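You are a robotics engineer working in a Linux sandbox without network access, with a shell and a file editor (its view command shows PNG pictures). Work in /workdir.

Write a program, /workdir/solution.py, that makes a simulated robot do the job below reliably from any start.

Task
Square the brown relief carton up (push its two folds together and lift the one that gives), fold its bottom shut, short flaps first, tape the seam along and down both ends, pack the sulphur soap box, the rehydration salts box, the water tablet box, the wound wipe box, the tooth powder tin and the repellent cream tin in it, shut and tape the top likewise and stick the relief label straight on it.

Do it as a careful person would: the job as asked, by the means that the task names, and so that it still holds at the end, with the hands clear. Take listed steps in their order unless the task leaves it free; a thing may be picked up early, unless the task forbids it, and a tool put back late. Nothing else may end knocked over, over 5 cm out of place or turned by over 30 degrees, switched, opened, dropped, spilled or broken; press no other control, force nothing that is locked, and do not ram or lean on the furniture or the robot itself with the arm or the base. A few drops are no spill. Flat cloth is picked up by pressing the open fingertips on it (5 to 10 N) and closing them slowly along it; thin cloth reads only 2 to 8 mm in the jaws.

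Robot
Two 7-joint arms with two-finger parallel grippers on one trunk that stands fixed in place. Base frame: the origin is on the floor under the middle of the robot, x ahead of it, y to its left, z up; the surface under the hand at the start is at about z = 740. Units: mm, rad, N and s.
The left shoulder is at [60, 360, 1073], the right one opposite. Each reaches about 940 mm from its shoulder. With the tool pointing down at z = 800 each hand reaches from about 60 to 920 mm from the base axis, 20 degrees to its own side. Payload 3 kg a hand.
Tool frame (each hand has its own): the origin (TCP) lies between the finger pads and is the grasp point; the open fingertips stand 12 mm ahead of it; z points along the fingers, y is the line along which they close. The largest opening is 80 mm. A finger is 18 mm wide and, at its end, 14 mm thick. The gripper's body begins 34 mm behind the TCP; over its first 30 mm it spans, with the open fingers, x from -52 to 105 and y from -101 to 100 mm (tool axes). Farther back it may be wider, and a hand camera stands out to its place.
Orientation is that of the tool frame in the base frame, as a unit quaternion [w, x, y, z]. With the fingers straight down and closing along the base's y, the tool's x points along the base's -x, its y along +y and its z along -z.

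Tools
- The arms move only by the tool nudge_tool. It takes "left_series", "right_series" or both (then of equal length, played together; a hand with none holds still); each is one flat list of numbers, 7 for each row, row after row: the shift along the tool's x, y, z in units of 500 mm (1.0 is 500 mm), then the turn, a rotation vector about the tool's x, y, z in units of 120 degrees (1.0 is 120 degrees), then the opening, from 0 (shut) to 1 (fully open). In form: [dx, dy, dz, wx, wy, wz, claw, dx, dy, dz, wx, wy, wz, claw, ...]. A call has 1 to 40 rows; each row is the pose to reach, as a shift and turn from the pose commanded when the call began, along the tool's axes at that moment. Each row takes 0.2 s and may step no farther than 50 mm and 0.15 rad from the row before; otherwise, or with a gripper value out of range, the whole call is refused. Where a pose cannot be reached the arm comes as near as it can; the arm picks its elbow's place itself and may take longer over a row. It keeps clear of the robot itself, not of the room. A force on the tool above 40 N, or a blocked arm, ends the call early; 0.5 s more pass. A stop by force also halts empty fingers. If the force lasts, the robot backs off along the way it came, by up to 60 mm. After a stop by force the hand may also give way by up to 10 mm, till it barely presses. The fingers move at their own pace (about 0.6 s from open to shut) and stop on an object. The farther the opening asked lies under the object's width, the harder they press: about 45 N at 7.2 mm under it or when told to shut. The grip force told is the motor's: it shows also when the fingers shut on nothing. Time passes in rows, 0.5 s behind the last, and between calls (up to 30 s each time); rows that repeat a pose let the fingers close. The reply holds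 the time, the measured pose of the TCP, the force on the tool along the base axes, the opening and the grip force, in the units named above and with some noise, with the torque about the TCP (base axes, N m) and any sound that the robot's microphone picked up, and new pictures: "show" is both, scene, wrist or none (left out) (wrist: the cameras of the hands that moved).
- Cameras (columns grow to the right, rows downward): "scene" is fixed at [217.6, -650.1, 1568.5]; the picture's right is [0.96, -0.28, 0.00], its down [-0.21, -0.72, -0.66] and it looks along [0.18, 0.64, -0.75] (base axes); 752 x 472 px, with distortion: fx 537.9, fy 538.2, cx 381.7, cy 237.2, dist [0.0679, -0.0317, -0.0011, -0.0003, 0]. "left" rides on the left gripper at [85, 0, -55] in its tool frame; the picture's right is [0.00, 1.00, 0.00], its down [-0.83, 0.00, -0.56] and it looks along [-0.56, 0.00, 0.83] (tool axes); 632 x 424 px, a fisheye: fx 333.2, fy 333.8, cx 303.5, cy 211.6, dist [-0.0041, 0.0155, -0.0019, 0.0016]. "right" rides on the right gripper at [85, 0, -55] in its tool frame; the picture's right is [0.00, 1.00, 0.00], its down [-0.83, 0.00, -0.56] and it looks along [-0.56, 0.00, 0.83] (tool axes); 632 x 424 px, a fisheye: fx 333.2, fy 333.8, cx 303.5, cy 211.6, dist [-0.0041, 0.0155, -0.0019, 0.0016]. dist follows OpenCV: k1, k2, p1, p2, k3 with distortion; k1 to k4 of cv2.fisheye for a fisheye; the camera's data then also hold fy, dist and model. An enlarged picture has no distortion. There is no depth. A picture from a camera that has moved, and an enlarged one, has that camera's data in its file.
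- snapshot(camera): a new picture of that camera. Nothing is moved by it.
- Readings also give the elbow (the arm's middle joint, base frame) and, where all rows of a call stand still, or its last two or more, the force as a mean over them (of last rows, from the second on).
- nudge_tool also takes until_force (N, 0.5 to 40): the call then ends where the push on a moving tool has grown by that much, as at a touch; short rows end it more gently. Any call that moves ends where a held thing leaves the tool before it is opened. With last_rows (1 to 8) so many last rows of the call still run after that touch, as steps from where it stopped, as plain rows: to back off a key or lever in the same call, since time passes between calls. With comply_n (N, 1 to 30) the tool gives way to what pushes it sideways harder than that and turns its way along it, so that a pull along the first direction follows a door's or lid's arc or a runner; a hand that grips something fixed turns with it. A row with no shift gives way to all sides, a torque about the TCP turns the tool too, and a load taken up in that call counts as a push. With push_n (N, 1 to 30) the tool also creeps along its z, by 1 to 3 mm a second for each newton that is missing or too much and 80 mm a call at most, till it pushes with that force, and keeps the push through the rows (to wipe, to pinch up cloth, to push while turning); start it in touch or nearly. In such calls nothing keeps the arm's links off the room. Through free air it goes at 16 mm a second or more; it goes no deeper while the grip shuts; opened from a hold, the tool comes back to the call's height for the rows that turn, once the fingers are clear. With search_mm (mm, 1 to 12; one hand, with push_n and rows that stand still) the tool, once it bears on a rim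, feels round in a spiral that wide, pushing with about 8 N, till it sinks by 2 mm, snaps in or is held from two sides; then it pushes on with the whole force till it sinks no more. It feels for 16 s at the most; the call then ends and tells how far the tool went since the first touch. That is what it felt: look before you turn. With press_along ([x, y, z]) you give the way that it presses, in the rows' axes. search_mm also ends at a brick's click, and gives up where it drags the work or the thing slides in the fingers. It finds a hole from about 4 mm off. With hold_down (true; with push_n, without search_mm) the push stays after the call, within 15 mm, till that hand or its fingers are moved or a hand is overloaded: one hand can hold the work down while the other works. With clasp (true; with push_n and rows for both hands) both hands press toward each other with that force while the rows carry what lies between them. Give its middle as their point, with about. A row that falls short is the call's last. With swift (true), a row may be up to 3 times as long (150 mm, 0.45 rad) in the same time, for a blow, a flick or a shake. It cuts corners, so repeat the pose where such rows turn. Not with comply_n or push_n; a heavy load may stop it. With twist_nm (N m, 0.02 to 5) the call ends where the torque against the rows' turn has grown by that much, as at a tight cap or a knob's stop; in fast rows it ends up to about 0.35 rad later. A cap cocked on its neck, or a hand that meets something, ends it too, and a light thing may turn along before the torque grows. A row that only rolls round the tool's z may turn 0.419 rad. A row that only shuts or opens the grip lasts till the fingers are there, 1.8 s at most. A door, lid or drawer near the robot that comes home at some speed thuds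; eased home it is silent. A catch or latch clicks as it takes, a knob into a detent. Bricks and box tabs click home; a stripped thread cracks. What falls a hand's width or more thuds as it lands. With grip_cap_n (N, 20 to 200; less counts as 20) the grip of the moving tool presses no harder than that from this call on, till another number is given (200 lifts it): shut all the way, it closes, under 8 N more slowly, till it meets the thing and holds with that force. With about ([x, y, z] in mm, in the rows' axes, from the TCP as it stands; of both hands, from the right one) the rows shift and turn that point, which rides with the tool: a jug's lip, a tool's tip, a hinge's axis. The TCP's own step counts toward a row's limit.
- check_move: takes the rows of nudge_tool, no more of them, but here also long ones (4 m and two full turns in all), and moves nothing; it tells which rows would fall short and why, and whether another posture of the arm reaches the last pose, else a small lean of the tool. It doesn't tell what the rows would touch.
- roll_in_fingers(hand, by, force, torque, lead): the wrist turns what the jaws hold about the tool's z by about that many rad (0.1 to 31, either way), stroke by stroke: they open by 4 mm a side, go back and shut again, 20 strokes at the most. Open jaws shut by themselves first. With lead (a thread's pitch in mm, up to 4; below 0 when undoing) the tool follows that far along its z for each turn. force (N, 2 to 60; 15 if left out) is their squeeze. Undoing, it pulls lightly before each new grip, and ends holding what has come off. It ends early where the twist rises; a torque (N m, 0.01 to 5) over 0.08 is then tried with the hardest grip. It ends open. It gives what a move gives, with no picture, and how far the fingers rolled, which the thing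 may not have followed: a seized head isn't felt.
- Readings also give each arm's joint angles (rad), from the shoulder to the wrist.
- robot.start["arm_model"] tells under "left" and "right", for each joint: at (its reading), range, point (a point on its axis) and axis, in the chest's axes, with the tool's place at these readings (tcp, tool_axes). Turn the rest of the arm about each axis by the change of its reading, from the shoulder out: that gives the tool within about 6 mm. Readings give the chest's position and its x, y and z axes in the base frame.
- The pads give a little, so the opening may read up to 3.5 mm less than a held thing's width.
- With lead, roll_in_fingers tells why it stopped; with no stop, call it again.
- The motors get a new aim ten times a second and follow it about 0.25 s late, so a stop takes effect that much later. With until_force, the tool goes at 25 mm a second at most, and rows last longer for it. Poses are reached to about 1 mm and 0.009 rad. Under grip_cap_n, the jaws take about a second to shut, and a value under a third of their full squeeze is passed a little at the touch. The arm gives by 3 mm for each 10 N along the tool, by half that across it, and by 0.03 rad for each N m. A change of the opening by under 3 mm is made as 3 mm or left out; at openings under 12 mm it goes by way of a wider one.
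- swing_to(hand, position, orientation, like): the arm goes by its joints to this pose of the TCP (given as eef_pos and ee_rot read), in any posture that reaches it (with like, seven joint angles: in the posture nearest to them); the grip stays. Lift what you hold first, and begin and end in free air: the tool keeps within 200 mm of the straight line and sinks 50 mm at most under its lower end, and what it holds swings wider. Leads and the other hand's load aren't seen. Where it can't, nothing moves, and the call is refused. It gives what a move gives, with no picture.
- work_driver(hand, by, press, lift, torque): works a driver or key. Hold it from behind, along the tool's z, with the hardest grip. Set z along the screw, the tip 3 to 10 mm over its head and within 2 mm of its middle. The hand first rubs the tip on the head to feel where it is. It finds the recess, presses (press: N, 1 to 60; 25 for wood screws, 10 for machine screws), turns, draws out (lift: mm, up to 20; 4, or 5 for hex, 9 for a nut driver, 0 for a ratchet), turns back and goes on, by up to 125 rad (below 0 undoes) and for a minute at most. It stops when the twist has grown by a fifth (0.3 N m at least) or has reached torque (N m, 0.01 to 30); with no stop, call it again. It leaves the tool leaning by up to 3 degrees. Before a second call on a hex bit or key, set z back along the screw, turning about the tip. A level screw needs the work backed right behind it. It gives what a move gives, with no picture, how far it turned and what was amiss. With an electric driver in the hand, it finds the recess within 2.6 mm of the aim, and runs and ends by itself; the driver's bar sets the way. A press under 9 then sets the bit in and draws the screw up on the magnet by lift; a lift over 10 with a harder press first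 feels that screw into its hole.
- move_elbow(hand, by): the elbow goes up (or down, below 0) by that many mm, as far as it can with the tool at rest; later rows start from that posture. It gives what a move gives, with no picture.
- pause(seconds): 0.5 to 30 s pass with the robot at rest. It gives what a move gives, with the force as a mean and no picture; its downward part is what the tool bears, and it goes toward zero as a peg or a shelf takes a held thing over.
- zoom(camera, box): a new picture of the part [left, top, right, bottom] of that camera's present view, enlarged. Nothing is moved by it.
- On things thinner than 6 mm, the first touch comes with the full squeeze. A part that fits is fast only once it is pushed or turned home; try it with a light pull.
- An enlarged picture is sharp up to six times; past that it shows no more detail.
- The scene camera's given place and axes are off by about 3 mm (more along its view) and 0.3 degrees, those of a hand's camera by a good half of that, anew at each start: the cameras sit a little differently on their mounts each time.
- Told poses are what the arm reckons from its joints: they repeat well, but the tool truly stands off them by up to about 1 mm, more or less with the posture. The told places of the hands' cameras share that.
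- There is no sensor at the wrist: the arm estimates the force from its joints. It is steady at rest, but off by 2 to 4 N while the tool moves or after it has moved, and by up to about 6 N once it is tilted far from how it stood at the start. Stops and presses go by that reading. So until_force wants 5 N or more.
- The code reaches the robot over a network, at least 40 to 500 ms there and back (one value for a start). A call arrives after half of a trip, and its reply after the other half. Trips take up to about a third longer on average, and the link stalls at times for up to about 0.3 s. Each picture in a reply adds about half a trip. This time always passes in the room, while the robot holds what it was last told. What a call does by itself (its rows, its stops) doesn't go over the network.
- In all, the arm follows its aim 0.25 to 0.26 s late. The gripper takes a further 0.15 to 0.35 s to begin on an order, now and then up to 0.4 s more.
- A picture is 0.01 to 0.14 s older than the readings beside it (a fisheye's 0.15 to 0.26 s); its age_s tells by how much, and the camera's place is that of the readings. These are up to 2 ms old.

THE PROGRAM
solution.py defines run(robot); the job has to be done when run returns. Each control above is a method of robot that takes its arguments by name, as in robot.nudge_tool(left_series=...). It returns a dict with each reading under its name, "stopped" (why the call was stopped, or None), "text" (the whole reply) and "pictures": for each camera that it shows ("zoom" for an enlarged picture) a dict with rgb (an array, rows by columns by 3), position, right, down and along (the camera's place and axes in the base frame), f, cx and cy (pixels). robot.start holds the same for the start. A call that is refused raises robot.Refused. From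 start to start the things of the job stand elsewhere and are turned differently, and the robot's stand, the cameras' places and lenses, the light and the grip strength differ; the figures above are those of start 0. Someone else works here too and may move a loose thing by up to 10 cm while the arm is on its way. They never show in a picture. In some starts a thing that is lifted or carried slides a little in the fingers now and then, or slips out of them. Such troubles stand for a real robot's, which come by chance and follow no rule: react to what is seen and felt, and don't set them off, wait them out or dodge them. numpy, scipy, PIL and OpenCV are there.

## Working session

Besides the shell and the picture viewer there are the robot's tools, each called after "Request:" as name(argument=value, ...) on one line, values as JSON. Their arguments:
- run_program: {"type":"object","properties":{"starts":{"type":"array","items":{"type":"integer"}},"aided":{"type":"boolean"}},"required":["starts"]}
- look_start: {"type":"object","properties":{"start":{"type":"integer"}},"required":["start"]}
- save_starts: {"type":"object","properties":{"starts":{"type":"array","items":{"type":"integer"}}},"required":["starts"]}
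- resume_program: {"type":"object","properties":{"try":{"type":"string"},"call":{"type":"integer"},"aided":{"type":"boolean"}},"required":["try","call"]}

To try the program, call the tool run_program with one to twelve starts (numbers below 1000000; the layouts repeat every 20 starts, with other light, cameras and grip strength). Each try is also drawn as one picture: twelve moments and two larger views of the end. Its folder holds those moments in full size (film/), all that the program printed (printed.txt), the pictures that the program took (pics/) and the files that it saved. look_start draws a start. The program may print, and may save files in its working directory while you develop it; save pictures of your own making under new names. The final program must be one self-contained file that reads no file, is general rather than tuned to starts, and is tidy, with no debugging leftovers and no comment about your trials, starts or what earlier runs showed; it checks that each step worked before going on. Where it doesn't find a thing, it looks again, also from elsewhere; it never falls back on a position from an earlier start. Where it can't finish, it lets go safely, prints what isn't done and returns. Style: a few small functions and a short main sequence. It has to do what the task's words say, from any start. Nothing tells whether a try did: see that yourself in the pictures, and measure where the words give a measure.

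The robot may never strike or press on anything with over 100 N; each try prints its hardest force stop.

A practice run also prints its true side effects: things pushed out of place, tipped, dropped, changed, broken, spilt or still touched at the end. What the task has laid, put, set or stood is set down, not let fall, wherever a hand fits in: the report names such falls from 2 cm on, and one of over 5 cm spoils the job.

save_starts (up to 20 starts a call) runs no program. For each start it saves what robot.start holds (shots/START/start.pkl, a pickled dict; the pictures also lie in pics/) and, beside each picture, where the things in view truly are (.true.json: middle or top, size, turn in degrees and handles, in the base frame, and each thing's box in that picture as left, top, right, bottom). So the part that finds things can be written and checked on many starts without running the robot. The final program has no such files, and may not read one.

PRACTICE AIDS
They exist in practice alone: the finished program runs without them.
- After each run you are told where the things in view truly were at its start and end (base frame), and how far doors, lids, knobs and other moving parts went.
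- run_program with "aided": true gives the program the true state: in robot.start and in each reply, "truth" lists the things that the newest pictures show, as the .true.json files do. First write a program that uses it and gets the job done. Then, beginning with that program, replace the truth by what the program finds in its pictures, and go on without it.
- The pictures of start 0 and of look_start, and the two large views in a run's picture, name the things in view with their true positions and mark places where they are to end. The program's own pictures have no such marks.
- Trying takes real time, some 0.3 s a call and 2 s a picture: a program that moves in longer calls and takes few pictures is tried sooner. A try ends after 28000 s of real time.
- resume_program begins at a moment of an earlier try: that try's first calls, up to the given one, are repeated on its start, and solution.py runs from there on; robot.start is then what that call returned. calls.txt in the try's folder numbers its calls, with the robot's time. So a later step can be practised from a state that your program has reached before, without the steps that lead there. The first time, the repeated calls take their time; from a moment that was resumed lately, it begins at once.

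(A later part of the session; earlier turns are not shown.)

```bash
cd /workdir && cat p/b_cam.py p/c_things.py
```

```text
# ---------------------------------------------------------------- cameras

BENCH = vec(60, 74, 82)
# hue, its tolerance, the least saturation and the least value
COLOURS = {"bench": (199, 15, 0.1, 30), "card": (31, 12, 0.3, 18), "red": (1, 12, 0.25, 30),
           "yellow": (50, 9, 0.3, 30), "orange": (23, 7, 0.4, 55), "blue": (226, 12, 0.28, 30),
           "green": (115, 40, 0.2, 30), "purple": (278, 35, 0.2, 30)}
Fit = namedtuple("Fit", "place rest match area")


def camera_pose(target, yaw, tilt, distance):
    """Hand pose whose camera has the target clear of the fingers; tilt 0 looks straight down."""
    R = rot(Z, yaw) @ rot(Y, 24 - tilt) @ down(0)
    return target - R @ (vec(85, 0, -55) + distance * vec(-sin(24), 0, cos(24))), R, 80


def project(pic, points):
    """Pixels of base points in a hand camera's picture."""
    c = (points - pic["position"]) @ pic["axes"].T
    r = np.hypot(c[..., :1], c[..., 1:2]) + 1e-9
    t = np.arctan2(r, c[..., 2:])
    xy = c[..., :2] / r * t * np.polyval([*pic["dist"][::-1], 1], t * t)
    return xy * [pic["f"], pic["fy"]] + [pic["cx"], pic["cy"]]


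def sample(pic, points):
    """Hue, saturation and value that a picture shows at an array of base points."""
    u, v = np.float32(project(pic, points)).transpose(2, 0, 1)
    return cv2.split(cv2.cvtColor(cv2.remap(pic["rgb"], u, v, cv2.INTER_LINEAR), cv2.COLOR_RGB2HSV))


class View:
    """The part of a picture around a point, cast on a plane that is level or faces the camera."""

    def __init__(self, pic, centre, half, n=320, level=False):
        self.eye, self.centre, self.n, self.scale = pic["position"], centre, n, n / 2 / half
        self.normal = Z if level else unit(centre - self.eye)
        ex = unit(np.cross(Y, self.normal))
        self.axes = np.array([ex, np.cross(self.normal, ex)])
        self.points = centre + (np.mgrid[:n, :n].T - n / 2) / self.scale @ self.axes
        self.hue, self.sat, self.val = sample(pic, self.points)
        u, v = project(pic, self.points).transpose(2, 0, 1)
        past_fingers = (v < pic["cy"] + 68) | (abs(u - pic["cx"]) < 1.3 * pic["opening"])
        self.seen = (self.val > 0) & past_fingers & (v < pic["cy"] + 170)

    def has(self, colour):
        if colour == "white":
            return self.seen & (self.sat < 0.22) & (self.val > 105)
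        hue, within, sat, val = COLOURS[colour]
        return self.seen & (abs(wrap(self.hue - hue)) < within) & (self.sat > sat) & (self.val > val)

    def score(self, colour, glossy=False):
        """Positive where the colour is, negative where it surely is not."""
        own = self.has(colour) | glossy & self.seen & (self.val > 150) & ~self.has("card")
        return cv2.GaussianBlur(np.float32(np.select([own, self.has("bench"), self.seen], [1, -1, -0.25])), (0, 0), 1)

    def cover(self, solids):
        """The outline of convex solids, each given by its corners, as a mask."""
        mask = np.zeros((self.n, self.n), np.uint8)
        for corners in solids:
            ray = corners - self.eye
            hit = self.eye + ray * ((self.centre - self.eye) @ self.normal / (ray @ self.normal))[:, None]
            pixels = (hit - self.centre) @ self.axes.T * self.scale + self.n / 2
            cv2.fillConvexPoly(mask, cv2.convexHull(np.int32(np.clip(pixels, -9e3, 9e3) * 16)), 1, shift=4)
        return mask


def colour_gain(pic, target):
    """What takes a camera's colour cast out, judged by the blue bench."""
    view = View(pic, target + 100 * X, 100, level=True)
    rgb = cv2.cvtColor(cv2.merge([view.hue, view.sat, view.val]), cv2.COLOR_HSV2RGB)
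    return BENCH / np.median(rgb[view.seen & (abs(view.hue - 200) < 30) & (view.sat > 0.1) & (view.val > 35)], axis=0)


def calibrate(arms, targets, height=490):
    """Turns each camera half round on the spot; how the picture shifts tells how it is off its told aim."""
    def turned(yaws):
        return {h: [camera_pose(targets[h], -s * yaw, 0, height) for yaw in yaws] for h, s in HANDS}

    def tint(pic, target, half):
        view = View(pic, target, half, 2 * half, level=True)
        return cv2.GaussianBlur(view.sat * np.minimum(view.val, 80) * cos(view.hue - 20), (0, 0), 1.5)

    for (h, _), pic in zip(HANDS, arms.look_from(**turned((0, 60, 120, 180)))):
        arms.gain[h] = colour_gain(pic, targets[h])
    backward = [arms.picture(h) for h, _ in HANDS]
    for (h, _), first, second in zip(HANDS, arms.look_from(**turned((120, 60, 0))), backward):
        match = cv2.matchTemplate(tint(second, targets[h], 180), tint(first, targets[h], 150), cv2.TM_CCOEFF_NORMED)
        _, best, _, at = cv2.minMaxLoc(match)
        short('  cal',h,round(best,3),vec(*at)-30,arms.gain[h].round(2))
        if best > 0.8:
            arms.squint[h] = first["axes"] @ np.cross(-Z, (vec(*at, 30) - 30) / 2 / height)
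    return [arms.picture(h) for h, _ in HANDS]


def block(place, x, y, z):
    return place.points([(a, b, c) for a in x for b in y for c in z])


def disc(place, radius, z):
    return place.points([(radius * cos(t), radius * sin(t), c) for t in range(0, 360, 20) for c in z])


def plan(pics, z=0):
    """Views of the whole work area at a height above the bench, 4 mm to a pixel."""
    return [View(pic, vec(550, -250, TABLE + z), 800, 400, level=True) for pic in pics]


def spread(mask, size):
    return cv2.blur(np.float32(mask), (size // 4, size // 4))


def seek(pics, z, heat, allowed):
    """The allowed x, y at a height where heat(view) is greatest."""
    views = plan(pics, z)
    points = views[0].points
    total = sum(heat(view) for view in views) * allowed(points)
    return points.reshape(-1, 3)[total.argmax(), :2]


def fit(pics, colour, shape, guesses, steps, glossy=False):
    """Moves shape(place, *rest) till its outline suits the pictures best; the match runs from 0 to 1."""
    def masks(v):
        solids = shape(Place(*v[:3]), *v[3:])
        return [view.cover(solids) for view in views]

    def loss(v):
        return -sum(cv2.sumElems(score * mask)[0] for score, mask in zip(scores, masks(v)))

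    corners = np.vstack([c for g in guesses for c in shape(Place(*g[:3]), *g[3:])])
    middle = (corners.min(0) + corners.max(0)) / 2
    views = [View(pic, middle, 1.2 * np.linalg.norm(corners - middle, axis=1).max() + 30) for pic in pics]
    scores = [view.score(colour, glossy) for view in views]
    v = np.array(min(guesses, key=loss), float)
    for size in (1, 0.5, 0.2):
        options = {"initial_simplex": np.vstack([v, v + size * np.diag(steps)]), "xatol": 0.2, "fatol": 5}
        v = minimize(loss, v, method="Nelder-Mead", options=options).x
    inside = np.concatenate([score[mask > 0] for score, mask in zip(scores, masks(v))])
    DBG.append((views, scores, shape(Place(*v[:3]), *v[3:])))
    match = (inside > 0).sum() / (1 + max((inside != 0).sum(), inside.size / 3))
    return Fit(Place(*v[:3]), v[3:], match, inside.sum() / views[0].scale ** 2)
DBG = []
# ---------------------------------------------------------------- the things and their shapes

LONG, WIDE = 111.0, 97.0        # half the carton's outer length and width
FLAP = 95.0
RIM, UPTURNED = 94.0, 186.5     # height of the upper creases, upright and bottom up
FLOOR = 8.0
SPLAYED = -62, 0, -62, 0        # the flaps' angles during the packing
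SEAM = 33                       # the seam's heading at which the right arm can tape it

GOODS = {"sulphur soap box": ("yellow", (78, 48, 28)), "rehydration salts box": ("orange", (72, 48, 32)),
         "water tablet box": ("blue", (70, 42, 24)), "wound wipe box": ("green", (66, 50, 30)),
         "tooth powder tin": ("red", (46, 46, 34)), "repellent cream tin": ("purple", (50, 50, 28))}


def flat_shape(place):
    """The flat carton; its place is the middle of the long wall that lies underneath."""
    return [block(place, (-141, 141), (-301, 111), (0, 12))]


def tube_shape(place, corner):
    """The opened carton on that wall, with the angle that the next wall makes with the bench."""
    return [place.points([(x, y - s * cos(corner), 1 + s * sin(corner))
                          for x in (-141, 141) for y in (-LONG, LONG) for s in (0, 2 * WIDE - 1)])]


def box_shape(crease):
    """The standing carton with its shear and the angles of the left, near, right and far flap."""
    def shape(place, shear, *flaps):
        solids = [block(Place(0, 0, 0), (-LONG, LONG), (-WIDE, WIDE), (0, crease))]
        for side, phi in zip((0, 90, 180, 270), np.clip(flaps, -120, 90)):
            a, b = (WIDE, LONG) if side % 180 else (LONG, WIDE)
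            solids.append(Place(0, 0, side).points([(x, b - s * sin(phi), crease + s * cos(phi) + 2)
                                                    for x in (3 - a, a - 3) for s in (0, FLAP - 2)]))
        return [place.points(c - TABLE * Z + np.outer(c[:, 1], X) * sin(shear)) for c in solids]
    return shape


def gun_shape(place):
    """The red parts of the tape gun: handle and hub."""
    return [block(place, (-153, -26), (-32, -7), (17, 42)), disc(place.moved(34, 8), 37, (56,))]


def label_shape(z):
    return lambda place: [block(place, (-55, 55), (-45.5, 45.5), (z,))]


def good_shape(size, base=0):
    """A box, an upright tin or a tin on its side, at a height above the bench."""
    def shape(place, z=base):
        z = max(z, 0)
        if l == w:
            return [disc(place, l / 2, (z, z + h))]
        if l == h:
            return [place.points([(l / 2 * cos(t), y, z + h / 2 * (1 + sin(t)))
                                  for t in range(0, 360, 20) for y in (-w / 2, w / 2)])]
        return [block(place, (-l / 2, l / 2), (-w / 2, w / 2), (z, z + h))]

    l, w, h = size
    return shape


def near(place, radius):
    return lambda points: np.linalg.norm((points - place.o)[..., :2], axis=-1) < radius


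def alike(a, b, distance, turn):
    return near(a, distance)(b.o) and abs(wrap(a.yaw - b.yaw)) < turn


def find_flat(pics, allowed):
    middle = seek(pics, 5, lambda view: spread(view.has("card"), 280), allowed)
    guesses = [(*Place(*middle, yaw)(0, 95, 0)[:2], yaw) for yaw in range(-60, 61, 15)]
    found = fit(pics, "card", flat_shape, guesses, (20, 20, 8))
    return found.match > 0.85 and found.place


def find_gun(pics, allowed):
    hub = seek(pics, 56, lambda view: spread(view.has("red"), 70), allowed)
    guesses = [(*Place(*hub, yaw)(-34, -8, 0)[:2], yaw) for yaw in range(-180, 180, 10)]
    found = fit(pics, "red", gun_shape, guesses, (8, 8, 5))
    return found.match > 0.75 and found.place


def find_label(pics, allowed):
    middle = seek(pics, 75, lambda v: spread(v.has("white"), 90) * spread(v.seen & (v.val < 55), 150), allowed)
    found = fit(pics, "white", label_shape(75), [(*middle, yaw) for yaw in range(-40, 41, 10)], (8, 8, 5))
    return found.match > 0.6 and found.place


def seek_good(pics, z, colour, allowed):
    return seek(pics, z, lambda view: spread(view.has(colour) + 0.2 * view.has("white"), 48), allowed)


def find_good(pics, allowed, colour, size, z=0):
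    """The place and size of one of the goods that lies a known way up."""
    middle = seek_good(pics, z + size[2], colour, allowed)
    found = fit(pics, colour, good_shape(size, z), [(*middle, yaw) for yaw in range(0, 180, 15)], (6, 6, 10), True)
    return found.match > 0.6 and (Place(*found.place.o[:2], found.place.yaw, z), size)


def find_stray(pics, allowed, colour, size):
    """The same for one that may lie any way up, and on something else."""
    l, w, h = size
    middles = {z: seek_good(pics, z + h, colour, allowed) for z in (0, 30, 75)}
    guesses = [(*middle, yaw, z) for z, middle in middles.items() for yaw in range(0, 180, 15)]
    found, size = max(((fit(pics, colour, good_shape(size), guesses, (6, 6, 10, 8), True), size)
                       for size in {(l, w, h), (l, h, w), (w, h, l)}), key=lambda option: option[0].area)
    return found.match > 0.5 and (Place(*found.place.o[:2], found.place.yaw, found.rest[0] * (found.rest[0] > 7)), size)


def survey(arms, hand, place):
    """Pictures of a place, from one side after another."""
    for turn, tilts, distance in ((0, (5, 30), 400), (-50, (18, 30), 450), (45, (18, 30), 500)):
        tilt = np.interp(reach(hand, place.o), (350, 700), tilts)
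        arms.travel(hand, camera_pose(place.o, azimuth(hand, place.o) + turn, tilt, distance))
        yield arms.look(hand)[0]


def search(arms, hand, place, find, *what):
    for pic in survey(arms, hand, place):
        found = find([pic], near(place, 220), *what)
        if found:
            return found
    raise Trouble("a thing was nowhere to be seen")


def view_pose(box, hand):
    return camera_pose(box(0, 0, 110), -55 if hand == "left" else 90, 38, 520)


def look_round(arms, poses):
    """Pictures from a high pose of each hand; an elbow that has wandered is brought back on top."""
    arms.go(slack=80, **{h: [arms.raised(h, 350), poses[h]] for h in SIDE})
    for h in SIDE:
        if abs(arms.now[h + "_joint angles"][2]) > 0.6:
            arms.swing(h, arms.aim[h])
    return arms.look(*SIDE)


def carton_views(arms, box):
    return look_round(arms, {h: view_pose(box, h) for h in SIDE})


def find_box(arms, box, crease, flaps, pics=None):
    """Measures the standing carton; gives its place and the angles of its flaps."""
    pics = pics or carton_views(arms, box)
    guesses = [(*box(dx, dy, 0)[:2], box.yaw + turn, 0, *flaps)
               for dx in (-50, 0, 50) for dy in (-50, 0, 50) for turn in (-15, 0, 15)]
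    found = fit(pics, "card", box_shape(crease), guesses, (15, 15, 6, 4, 15, 15, 15, 15))
    if found.match < 0.7:
        raise Trouble("the carton does not stand as it should")
    return found.place, found.rest[1:]


# ---------------------------------------------------------------- the bench

def hand_points(pose):
    """Points on the underside of a hand."""
    p, R, opening = pose
    fingers = [(x, s * (opening / 2 + t), z) for x in (-9, 9) for s in (-1, 1)
               for z, t in ((12, 0), (12, 14), (-10, 18), (-34, 26))]
    body = [(x, y, -34) for x in (-31, 31) for y in np.linspace(-101, 101, 9)]
    camera = [(x, y, z) for x, z in ((65, -34), (105, -34), (-52, -44)) for y in (-25, 25)]
    return p + np.array(fingers + body + camera) @ R.T


def room(points, blocks):
    """Least distance of the points from blocks (place, size) that stand on the bench."""
    return min(((abs(place.local(points)) - vec(*size) * [.5, .5, 1]).max(1)).min() for place, size in blocks)


class Bench:
    """Where everything lies at the start, and the places chosen to work at."""

    def __init__(self, arms):
        pics = calibrate(arms, {"left": vec(430, 160, TABLE), "right": vec(430, -490, TABLE)})
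        self.find_edges(pics)
        pics += arms.look_from(left=camera_pose(vec(self.front + 300, self.left - 150, TABLE), 0, 24, 560),
                          right=camera_pose(vec(self.front + 300, self.left - 720, TABLE), 0, 24, 560))
        self.find_things(arms, pics[::2], pics[1::2])
        self.choose_places(pics[1::2])

    def find_edges(self, pics):
        views = plan(pics)
        blue = cv2.erode(np.uint8(sum(view.has("bench") for view in views) > 0), np.ones((5, 5))) > 0
        low, high = np.percentile(views[0].points[blue], (0.2, 99.8), axis=0)
        self.front, self.right, self.left = low[0] - 6, low[1] - 6, high[1] + 6

    def holds(self, points):
        x, y = points[..., 0], points[..., 1]
        return (x > self.front + 10) & (x < self.front + 480) & (y > self.right) & (y < self.left)

    def find_things(self, arms, left, right):
        def beside(low, high):
            return lambda p: self.holds(p) & (self.flat.local(p)[..., 1] > low) & (self.flat.local(p)[..., 1] < high)

        middle = Place(self.front + 200, (self.left + self.right) / 2, 0)
        self.flat = find_flat(left + right, self.holds) or search(arms, "right", middle, find_flat)
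        self.gun = find_gun(right, beside(-900, -300)) or search(arms, "right", self.flat.moved(0, -420), find_gun)
        self.gun_home = None
        self.label = find_label(left, beside(115, 450)) or search(arms, "left", self.flat.moved(90, 200), find_label)
        self.feeder = [(self.label.moved(28), (120, 118, 76)), (self.label, (110, 91, 76))]
        self.goods = {name: find_good(left, lambda p: beside(115, 900)(p) & ~near(self.label, 70)(p), *look)
                      or search(arms, "left", self.label.moved(-60, 150), find_good, *look)
                      for name, look in GOODS.items()}

    def blocks(self, but=None):
        return self.feeder + [good for name, good in self.goods.items() if name != but]

    def taken(self):
        """The room that the carton takes, flat, while it is opened and standing."""
        return [(place.moved(0, -95), (290, 480, 30)) for place in (self.flat, self.opening)] + [
            (self.spot, OPEN_CARTON), (Place(*self.spot.o[:2], 0), (300, 300, 30))]

    def choose_places(self, pics):
        self.opening = Place(max(self.front + 115, 390), self.label.o[1] - 170, 0)
        while room(np.vstack([hand_points(self.opening.tips((0, 133, 1), down(-90), 45)),
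                              block(self.opening, (-141, 141), (110,), (0,))]), self.blocks()) < 15:
            self.opening = self.opening.moved(0, -5)
        self.park = Place(self.front + 200, max(self.opening.o[1] - 510, self.right + 75), 0)
        leaflet = np.vstack([v.points[cv2.erode(np.uint8(v.seen & (v.sat < 0.2) & (v.val > 70)), np.ones((4, 4))) > 0]
                             for v in plan(pics)] + [vec(999, self.label.o[1] - 170, 0)])
        self.back = leaflet[(leaflet[:, 0] > self.front + 330) & (abs(leaflet[:, 1] - self.label.o[1] + 170) < 60), 0].min()
        self.spot = max((Place(self.front + dx, self.label.o[1] - dy, SEAM)
                         for dx in range(110, 290, 10) for dy in range(150, 340, 10)), key=self.worth)

    def worth(self, box):
        """How well a place suits the work on the standing carton."""
        feeder = np.vstack([block(p, (-l / 2, l / 2), (-w / 2, w / 2), (0,)) for p, (l, w, _) in self.feeder])
        margins = (770 - reach("left", box.o),
                   reach("right", box(-355, 0, 0)) - 125,
                   room(feeder, [(box, (250, 390, 99)), (box.moved(190), (140, 110, 99))]),
                   self.back - 195 - box.o[0], box.o[0] - self.front - 120)
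        goods = room(np.array([place.o for place, _ in self.goods.values()]), [(box, (226, 366, 99))])
        return 3 * min(*margins, 0) + min(*margins, 30) + min(goods, 70) / 2
```

```bash
cd /workdir && cat p/d_carton.py p/e_tape.py
```

```text
# ---------------------------------------------------------------- setting the carton up

def drag_flat(arms, flat, to):
    """Slides the flat carton under two fingertips to where both hands have room."""
    for _ in range(4):
        flat = search(arms, "right", flat.moved(0, -95), find_flat)
        if alike(flat, to, 14, 4):
            return flat
        a, b = flat(0, -95, 0), to(0, -95, 0)
        way = [Place(*(a + t * (b - a))[:2], flat.yaw * (1 - t * t)).tips((0, 0, 8), down(0), 80)
               for t in np.linspace(0, 1, 8)]
        arms.go(right=[lifted(way[0], 100), lifted(way[0], 12)])
        arms.press("right", [STILL] * 12, -Z, 8)
        arms.press("right", [lifted(pose, arms.aim["right"][0][2] - pose[0][2]) for pose in way], -Z, 8, step=10)
        flat = to
    raise Trouble("the flat carton would not slide")


def at_folds(flat, left, right, z):
    return {"left": (flat(0, left, z), flat.R @ down(-90), 45), "right": (flat(0, right, z), flat.R @ down(90), 45)}


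def lifting(flat, angle):
    """The left hand stops one fold while the right one pushes the other up on its arc."""
    right = at_folds(flat, 0, -105.5 - 0.38 * angle - 190 * cos(angle), max(16, 7 + 190 * sin(angle)))["right"]
    return dict(at_folds(flat, 119, 0, 14.5), right=right)


def squeezing(flat, angle):
    """Both hands at the folds while the carton stands on the crease between them."""
    rise = np.degrees(np.arctan2(190 * sin(angle), 220 + 190 * cos(angle))) - 11
    lean, y = 0.3 * max(0, angle - 75), -110 - 0.35 * (angle - 30)
    left = vec(0, y + 220 * cos(rise) + 9 * cos(lean), 14 + 220 * sin(rise) - 9 * sin(lean))
    right = vec(0, y - 190 * cos(angle - rise) - 9 * cos(lean / 2), 7 + 190 * sin(angle - rise) - 9 * sin(lean / 2))
    return {"left": (flat(*left), flat.R @ rot(X, -lean) @ down(-90), 45),
            "right": (flat(*right), flat.R @ rot(X, lean / 2) @ down(90), 45)}


def square_up(arms, flat):
    """Pushes the two folds together and on past square, so that the carton stays open."""
    arms.both([at_folds(flat, 133, -323, z) for z in (220, 40)])
    arms.both([at_folds(flat, 133, -323, 16)], step=10)
    arms.both([lifting(flat, 2)], step=3)
    arms.both([lifting(flat, angle) for angle in range(4, 31, 2)] + [squeezing(flat, angle) for angle in range(35, 124, 4)])
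    arms.wait(30)
    arms.both([squeezing(flat, angle) for angle in range(118, 85, -4)])
    arms.go(left=arms.shifted("left", vec(0, 60, 60)), right=arms.shifted("right", vec(0, -40, 60)))
    guesses = [(*flat(0, dy, 0)[:2], flat.yaw, 85) for dy in range(-120, 1, 20)]
    tube, (corner,), match, _ = fit(carton_views(arms, flat.moved(0, -70)), "card", tube_shape, guesses, (15, 15, 5, 8))
    if match < 0.85 or not 68 < corner < 112:
        raise Trouble("the carton did not stay square")
    return tube.moved(0, -135 / np.tan(np.radians(corner)))


def clasp(box, half, z, roll=0, steep=False):
    """The right fingertips lie flat on one wall and turn it; a left fingertip is its pivot."""
    pitch, side, drop = (35, 25, 5) if steep else (12, 30, 0)
    R = rot(Z, -side) @ rot(X, pitch - 90) @ down(90)
    return {"left": box.tips(vec(0, half, z - drop) - R @ vec(9, -54, 0), R, 80),
            "right": box.tips((0, -half, z), rot(Y, roll) @ rot(X, 90) @ down(-90), 60)}


def tumble(arms, box, to, half, heights, angle):
    """Lifts the carton between both hands and turns its near side up by the angle."""
    above = clasp(box, half + 70, 350, -angle)
    arms.swing("left", above["left"], [.5, .3, .3, 2.2, 2.3, .6, .4])
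    arms.swing("right", above["right"], [.5, .4, -.7, 1.9, .9, 2, .4 - np.radians(angle)])
    arms.both([above, clasp(box, half + 30, heights[0], -angle)])
    arms.both([clasp(box, half - 6, heights[0], -angle)], step=5)
    if (arms.force("left") - arms.force("right")) @ box.R[:, 1] < 12:
        raise Trouble("the carton is not between the hands")
    low = heights[1] < 120
    arms.both([clasp(b, half - 6, 195, roll) for b, roll in ((box, -angle), (to, -angle * 0.75), (to, -angle / 2), (to, 0))]
              + [clasp(to, half - 6, max(120, heights[1] + 10), 0, steep) for steep in (False, low)], step=15)
    arms.both([clasp(to, half - 6, heights[1] - 2, 0, low)], step=5)
    arms.both([clasp(to, half + 20, heights[1], 0, low)], step=8)
    arms.both([clasp(to, half + 70, 350, 0, low)])
    arms.swing("right", view_pose(to, "right"), [.3, -.5, -.4, 2.2, 0, 1.5, -1.6])
    arms.swing("left", view_pose(to, "left"), [.8, -.5, .1, 2.2, 0, 1.2, 0])


def stand_bottom_up(arms, tube, spot):
    tumble(arms, tube, Place(spot.o[0] + 39, spot.o[1], 0), LONG, (135, 141), 90)
    return find_box(arms, Place(*spot.o[:2], 90), UPTURNED, (0, 0, 0, 0))[0]


def tuck_short_flaps(arms, box):
    """Folds the bottom's short flaps far in, so that they spring back no more than to level."""
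    def pushing(phi, lean, reach=42, out=0):
        poses = {}
        for h, s in HANDS:
            R = rot(X, -s * lean) @ down(0)
            at = vec(24, s * (LONG + 2 + out - reach * sin(phi)), UPTURNED + reach * cos(phi)) - s * 14 * R[:, 1]
            poses[h] = box.moved(turn=-90).tips(at, R, 0)
        return poses

    way = [pushing(phi, np.interp(phi, (0, 66, 110, 125, 155), (75, 35, 35, 32, 14))) for phi in range(0, 156, 5)]
    arms.both([pushing(0, 40, 150, 60), pushing(0, 75, 42, 40)] + way[::3] + way[-1:])
    arms.wait(30)
    arms.both(way[:11:-3] + [pushing(30, 45, 60), pushing(0, 30, 150, 60)])


def steer(arms, box, to):
    """Pinches the left flap and slides the upturned carton to a place."""
    def pinching(t, up, opening):
        place = Place(*(box.o + t * (to.o - box.o))[:2], box.yaw + t * (to.yaw - box.yaw))
        return place(0, WIDE - 1, UPTURNED + 75 + up), place.R @ down(0), opening

    arms.go(left=arms.shifted("left", vec(0, 100, 0)), right=pinching(0, 110, 60))
    arms.go(right=pinching(0, 0, 60), step=20)
    if arms.grip("right") < 0.8:
        raise Trouble("the flap was not between the fingers")
    arms.go(right=[pinching(t, 1, 0) for t in np.linspace(0, 1, 12)])
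    arms.open("right", 60)
    arms.go(right=pinching(1, 80, 60))


def on_flap(box, side, crease, phi, reach=58, lean=25, out=0, skew=0):
    """The fingertips on the outside of a flap that is folded in by phi; side 0 is the left wall."""
    R = rot(X, -lean)
    at = vec(0, (LONG if side % 180 else WIDE) + out - reach * sin(phi) + 3 * cos(phi),
             crease + reach * cos(phi) + 5 * sin(phi)) + np.clip(90 - phi - lean, -9, 9) * R[:, 1]
    return box.moved(turn=side).tips(at, rot(Y, skew) @ R @ down(-90), 0 if skew else 50)


def on_long_flaps(box, crease, *how):
    return {"left": on_flap(box, 0, crease, *how), "right": on_flap(box, 180, crease, *how)}


def crease_long_flaps(arms, box, crease):
    """Keeps the long flaps down till their creases have set and lets them go; gives the carton's place."""
    arms.wait(30)
    arms.both([on_long_flaps(box, crease, *how) for how in ((70,), (45,), (30, 80), (0, 170, 10, 40))])
    box, flaps = find_box(arms, box, crease, (55, 90, 55, 90))
    if min(flaps[::2]) < 35:
        raise Trouble("the long flaps did not stay folded")
    return box


def fold_bottom(arms, box, spot):
    tuck_short_flaps(arms, box)
    box, _ = find_box(arms, box, UPTURNED, (0, 90, 0, 90))
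    steer(arms, box, spot)
    box, _ = find_box(arms, spot, UPTURNED, (0, 90, 0, 90))
    arms.both([on_long_flaps(box, UPTURNED, *how) for how in ((0, 170, 10, 40), (0, 62, 25, 30))])
    arms.both([on_long_flaps(box, UPTURNED, phi) for phi in (*range(0, 91, 10), 93)])
    return crease_long_flaps(arms, box, UPTURNED)


def turn_upright(arms, box):
    """Turns the carton over and bends its long flaps out of the hand's way."""
    def splaying(phi, up=0):
        return {h: box.tips((0, s * (85 + 70 * sin(phi)), RIM + 2 + 70 * cos(phi) + up),
                            rot(X, -s * 8) @ down(-s * 90), 50) for h, s in HANDS}

    tumble(arms, box, box, WIDE, (117, 72), 180)
    box, _ = find_box(arms, box, RIM, (0, 0, 0, 0))
    arms.both([splaying(-7, 150), splaying(-7, 50)])
    arms.both([splaying(phi) for phi in (-7, *range(0, 101, 10))], step=15)
    arms.wait(25)
    arms.both([splaying(70), splaying(40), splaying(40, 100)])
    return find_box(arms, box, RIM, SPLAYED)[0]


def fold_top(arms, box):
    """Folds the short flaps, and holds them down while the long ones follow."""
    def on_short_flaps(phi, out=0, up=0):
        return {h: lifted(on_flap(box, -s * 90, RIM, phi, 60 - phi / 9, lean, out, -12), up)
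                for (h, s), lean in zip(HANDS, (8, 0))}

    def fold(hand, side):
        outside = on_flap(box, side, RIM, -65, 85, out=20)
        arms.go(**{hand: [lifted(outside, 100), outside] + [
            on_flap(box, side, RIM, phi, np.interp(phi, (-65, 0), (85, 60)), np.interp(phi, (0, 40), (25, 38)))
            for phi in (-65, *range(-60, 20, 10), *range(20, 90, 4))]})

    arms.both([on_short_flaps(0, 15, 90), on_short_flaps(0, 15)] + [on_short_flaps(phi) for phi in (*range(0, 91, 10), 96)])
    arms.wait(15)
    arms.both([on_short_flaps(70), on_short_flaps(45), on_short_flaps(45, 20, 70)])
    R = rot(X, 10) @ down(90)
    arms.go(left=box.tips((0, 230, 260), down(-90)))
    arms.go(right=[box.tips((0, -45, 230), R, 80), box.tips((0, -45, 150), R)])
    arms.go(right=box.tips((0, -45, 85), R), step=8)
    arms.press("right", [STILL] * 10, -Z, 10, hold_down=True)
    fold("left", 0)
    arms.press("left", [STILL] * 15, -Z, 15, hold_down=True)
    arms.go(right=[box.tips((0, -55, 130), R), box.tips((0, -70, 220), R)])
    fold("right", 180)
    arms.go(right=on_flap(box, 180, RIM, 92, 60, 38))
    return crease_long_flaps(arms, box, RIM)


# ---------------------------------------------------------------- taping

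ROLLER = vec(139, -52, 30)                  # in the gun's frame: nose, roll side, up
GUN_GRIP = vec(-45, -19.5, 30), rot(Y, -18) @ down(0)


def gun_grip(gun, up=0, opening=None):
    return gun(*GUN_GRIP[0]) + up * Z, gun.R @ GUN_GRIP[1], opening


def take_gun(arms, bench):
    """Grips the gun by its handle; the place where it first lay is its home."""
    for _ in range(4):
        gun = bench.gun = search(arms, "right", bench.gun, find_gun)
        arms.travel("right", gun_grip(gun, 70, 60))
        seen = find_gun(arms.look("right"), near(gun, 150))
        if not seen or not alike(seen, gun, 9, 4):
            continue
        arms.go(right=gun_grip(gun, 45))
        if not arms.go(right=gun_grip(gun), step=5, until_force=12) and 19 < arms.grip("right") < 27:
            bench.gun_home = bench.gun_home or gun
            return
        arms.open("right", 60)
    raise Trouble("the tape gun could not be picked up")


def use_gun(arms, bench, to, work=None):
    """Takes the gun up, works with it and lays it down at a place, unless it slips out on the way."""
    take_gun(arms, bench)
    try:
        arms.go(right=gun_grip(bench.gun, 30), step=10)
        if work:
            work()
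        arms.go(right=arms.raised("right", 120))
        arms.go(right=[gun_grip(to, arms.aim["right"][0][2] - TABLE - 30), gun_grip(to, 20)], step=30)
        arms.go(right=gun_grip(to, 1), step=5)
        bench.gun = to
    except Slipped:
        bench.gun = Place(*arms.aim["right"][0][:2], 0)
    arms.open("right", 60)
    arms.go(right=arms.raised("right", 180))


def move_gun(arms, bench, to):
    for _ in range(5):
        bench.gun = search(arms, "right", bench.gun, find_gun)
        if alike(bench.gun, to, 25, 12):
            return
        use_gun(arms, bench, to)
    raise Trouble("the tape gun could not be put in its place")


def roller_at(box, out, x, z, tilt, wind=0, y=0):
    """Hand pose that puts the roller over the seam; the handle leans by tilt toward -x.

    The handle gives in the fingers: the wrist is wound on to press the roller against an end wall,
    and the gun then stands farther out."""
    nose, side = vec(sin(tilt), 0, -cos(tilt)), vec(cos(tilt), 0, sin(tilt))
    R = box.R @ np.column_stack([nose, side, np.cross(nose, side)])
    return box(x, y, z) + R @ (GUN_GRIP[0] - ROLLER - out * X), R @ GUN_GRIP[1] @ rot(Z, wind), None


def hold(arms, box, at, R, opening):
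    """The left fingertips come down on the carton's top and stay pressing."""
    arms.go(left=box.tips(at + Z * 5, R, opening), step=15)
    arms.press("left", [STILL] * 8, -Z, 14, hold_down=True)


def flatten(arms, box, top):
    """The right hand pushes both long flaps down; the left one takes over, leaning clear of the tape's way."""
    R, S = rot(Y, 20) @ down(180), rot(Z, -52) @ rot(Y, -30) @ down(0)
    arms.go(right=[box.tips((80, -60, top + 170), R, 80), box.tips((80, 0, top + 90), R)],
            left=[box.tips((-64, 190, top + 200), S, 70), box.tips((-64, 160, top + 60), S)])
    arms.go(right=box.tips((80, 0, top + 3), R), step=12)
    arms.go(left=[box.tips((-64, 90, top + 30), S), box.tips((-64, 0, top + 25), S)])
    hold(arms, box, vec(-64, 0, top + 2), S, 70)
    arms.go(right=[box.tips((90, 0, top + 50), R), box.tips((90, -120, top + 150), R)])


def stroke(arms, box, top):
    """Rolls the tape up the far end, along the seam and down the near end, and cuts it."""
    def move(*way, step=6):
        arms.go(right=[roller_at(box, out, x, top + z, *rest) for x, z, *rest in way], step=step)

    def roll(*xs):
        arms.press("right", [roller_at(box, out, x, top + 11, 3) for x in xs], -Z, 8, step=8)
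        REP(arms,box)
        if arms.width("right") > arms.held["right"] + 2:
            raise Trouble("the roller caught on the carton")
        return (arms.aim["right"][0] - roller_at(box, 0, xs[-1], top + 11, 3)[0])[2]

    out, wind = 0, 260 / arms.now["right_grip_force"]
    arms.go(right=arms.raised("right", 280))
    arms.swing("right", roller_at(box, 0, 20, 290, 0, y=-200), [-.8, .7, .6, 1.3, .6, 2.1, 1])
    move((138, 50, 0, 0, -60), (138, 30, 0), (138, -48, 0), step=30)
    move((126, -48, 0), *[(126, z, 0, wind) for z in (-48, -48, -10, -10)])
    REP(arms,box)
    out = 0.35 * wind
    move((124, -10, 0), (124, 2, 0), (119, 12, 0), (110, 17, 0), (99, 16, 2), (95, 13, 3))
    REP(arms,box)
    out = roll(*[95] * 6, 50)
    arms.go(left=[arms.shifted("left", 30 * Z), arms.shifted("left", box.R @ vec(35, 170, 100))])
    out = roll(-60)
    R = rot(X, -20) @ down(-90)
    arms.go(left=[box.tips((85, 150, top + 70), R, 30), box.tips((80, 30, top + 40), R)])
    hold(arms, box, vec(80, 30, top + 3), R, 30)
    out = roll(-104)
    short('  z',round(out,1),round(wind,1),arms.now["right_grip_force"])
    move(*[(-104, 15, tilt) for tilt in range(2, 63, 5)], step=20)
    move((-113, 15, 62), (-125, 13, 62), (-133, 3, 62), (-133, -11, 62), (-124, -11, 62))
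    REP(arms,box)
    move(*[(-124, z, 62, -wind) for z in (-11, -11, -46, -46)])
    REP(arms,box)
    move((-119, -44, 62))
    for tilt in (52, 47, 43, 40, 37, 34, 31):
        move((-117, -40, tilt), (-117, -40, tilt), step=12)
        REP(arms,box)
        if arms.heard("snap"):
            break
    move((-145, -40, 42), (-155, 30, 20), step=15)
    arms.go(left=[box.tips((80, 40, top + 50), R), box.tips((60, 200, top + 120), R)])
    move((-60, 40, 0, 0, -200), step=40)
    INHAND(arms,'d')
    arms.go(right=arms.raised("right", 230))


def tape_seen(pics, box, top):
    """The share of the far end, the seam and the near end on which the tape's redder colour shows."""
    def taped(pic, points):
        hue, saturation, _ = sample(pic, box.points([points + y * Y for y in (-48, -45, -42, -9, -6, -3, 6, 9, 12, 45, 48, 51)]))
        red = (saturation * (1 - wrap(hue) / 60)).reshape(4, 3, -1).mean(1)
        return np.minimum(red[1], red[2]) > (red[0] + red[3]) / 2 + 0.04

    tail = [vec(0, 0, top - z) for z in range(10, 40, 3)]
    seam = np.array([(x, 0, top) for x in range(-100, 101, 5)])
    return (taped(pics[0], tail + LONG * X).mean(), (taped(pics[0], seam) | taped(pics[1], seam)).mean(),
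            taped(pics[1], tail - LONG * X).mean())


def tape_shut(arms, bench, box, crease, gun_to):
    """Tapes the seam and lays the gun down; gives the carton's place."""
    for _ in range(4):
        flatten(arms, box, crease + 3)
        pics = [arms.look_from(right=pose)[0]
                for pose in (camera_pose(box(0, 0, crease), 130, 0, 340), view_pose(box, "right"))]
        box, _ = find_box(arms, box, crease, (90, 90, 90, 90), pics)
        use_gun(arms, bench, gun_to, lambda: stroke(arms, box.moved(0, 5), crease + 3))
        pics = look_round(arms, {h: camera_pose(box(s * 90, 0, crease - 30), box.yaw - 50 - s * 88, 42, 400) for h, s in HANDS})
        box, _ = find_box(arms, box, crease, (80, 90, 80, 90), pics)
        if min(tape_seen(pics, box, crease + 3)) > 0.8:
            move_gun(arms, bench, gun_to)
            return box
    raise Trouble("the tape does not lie as it should")
```

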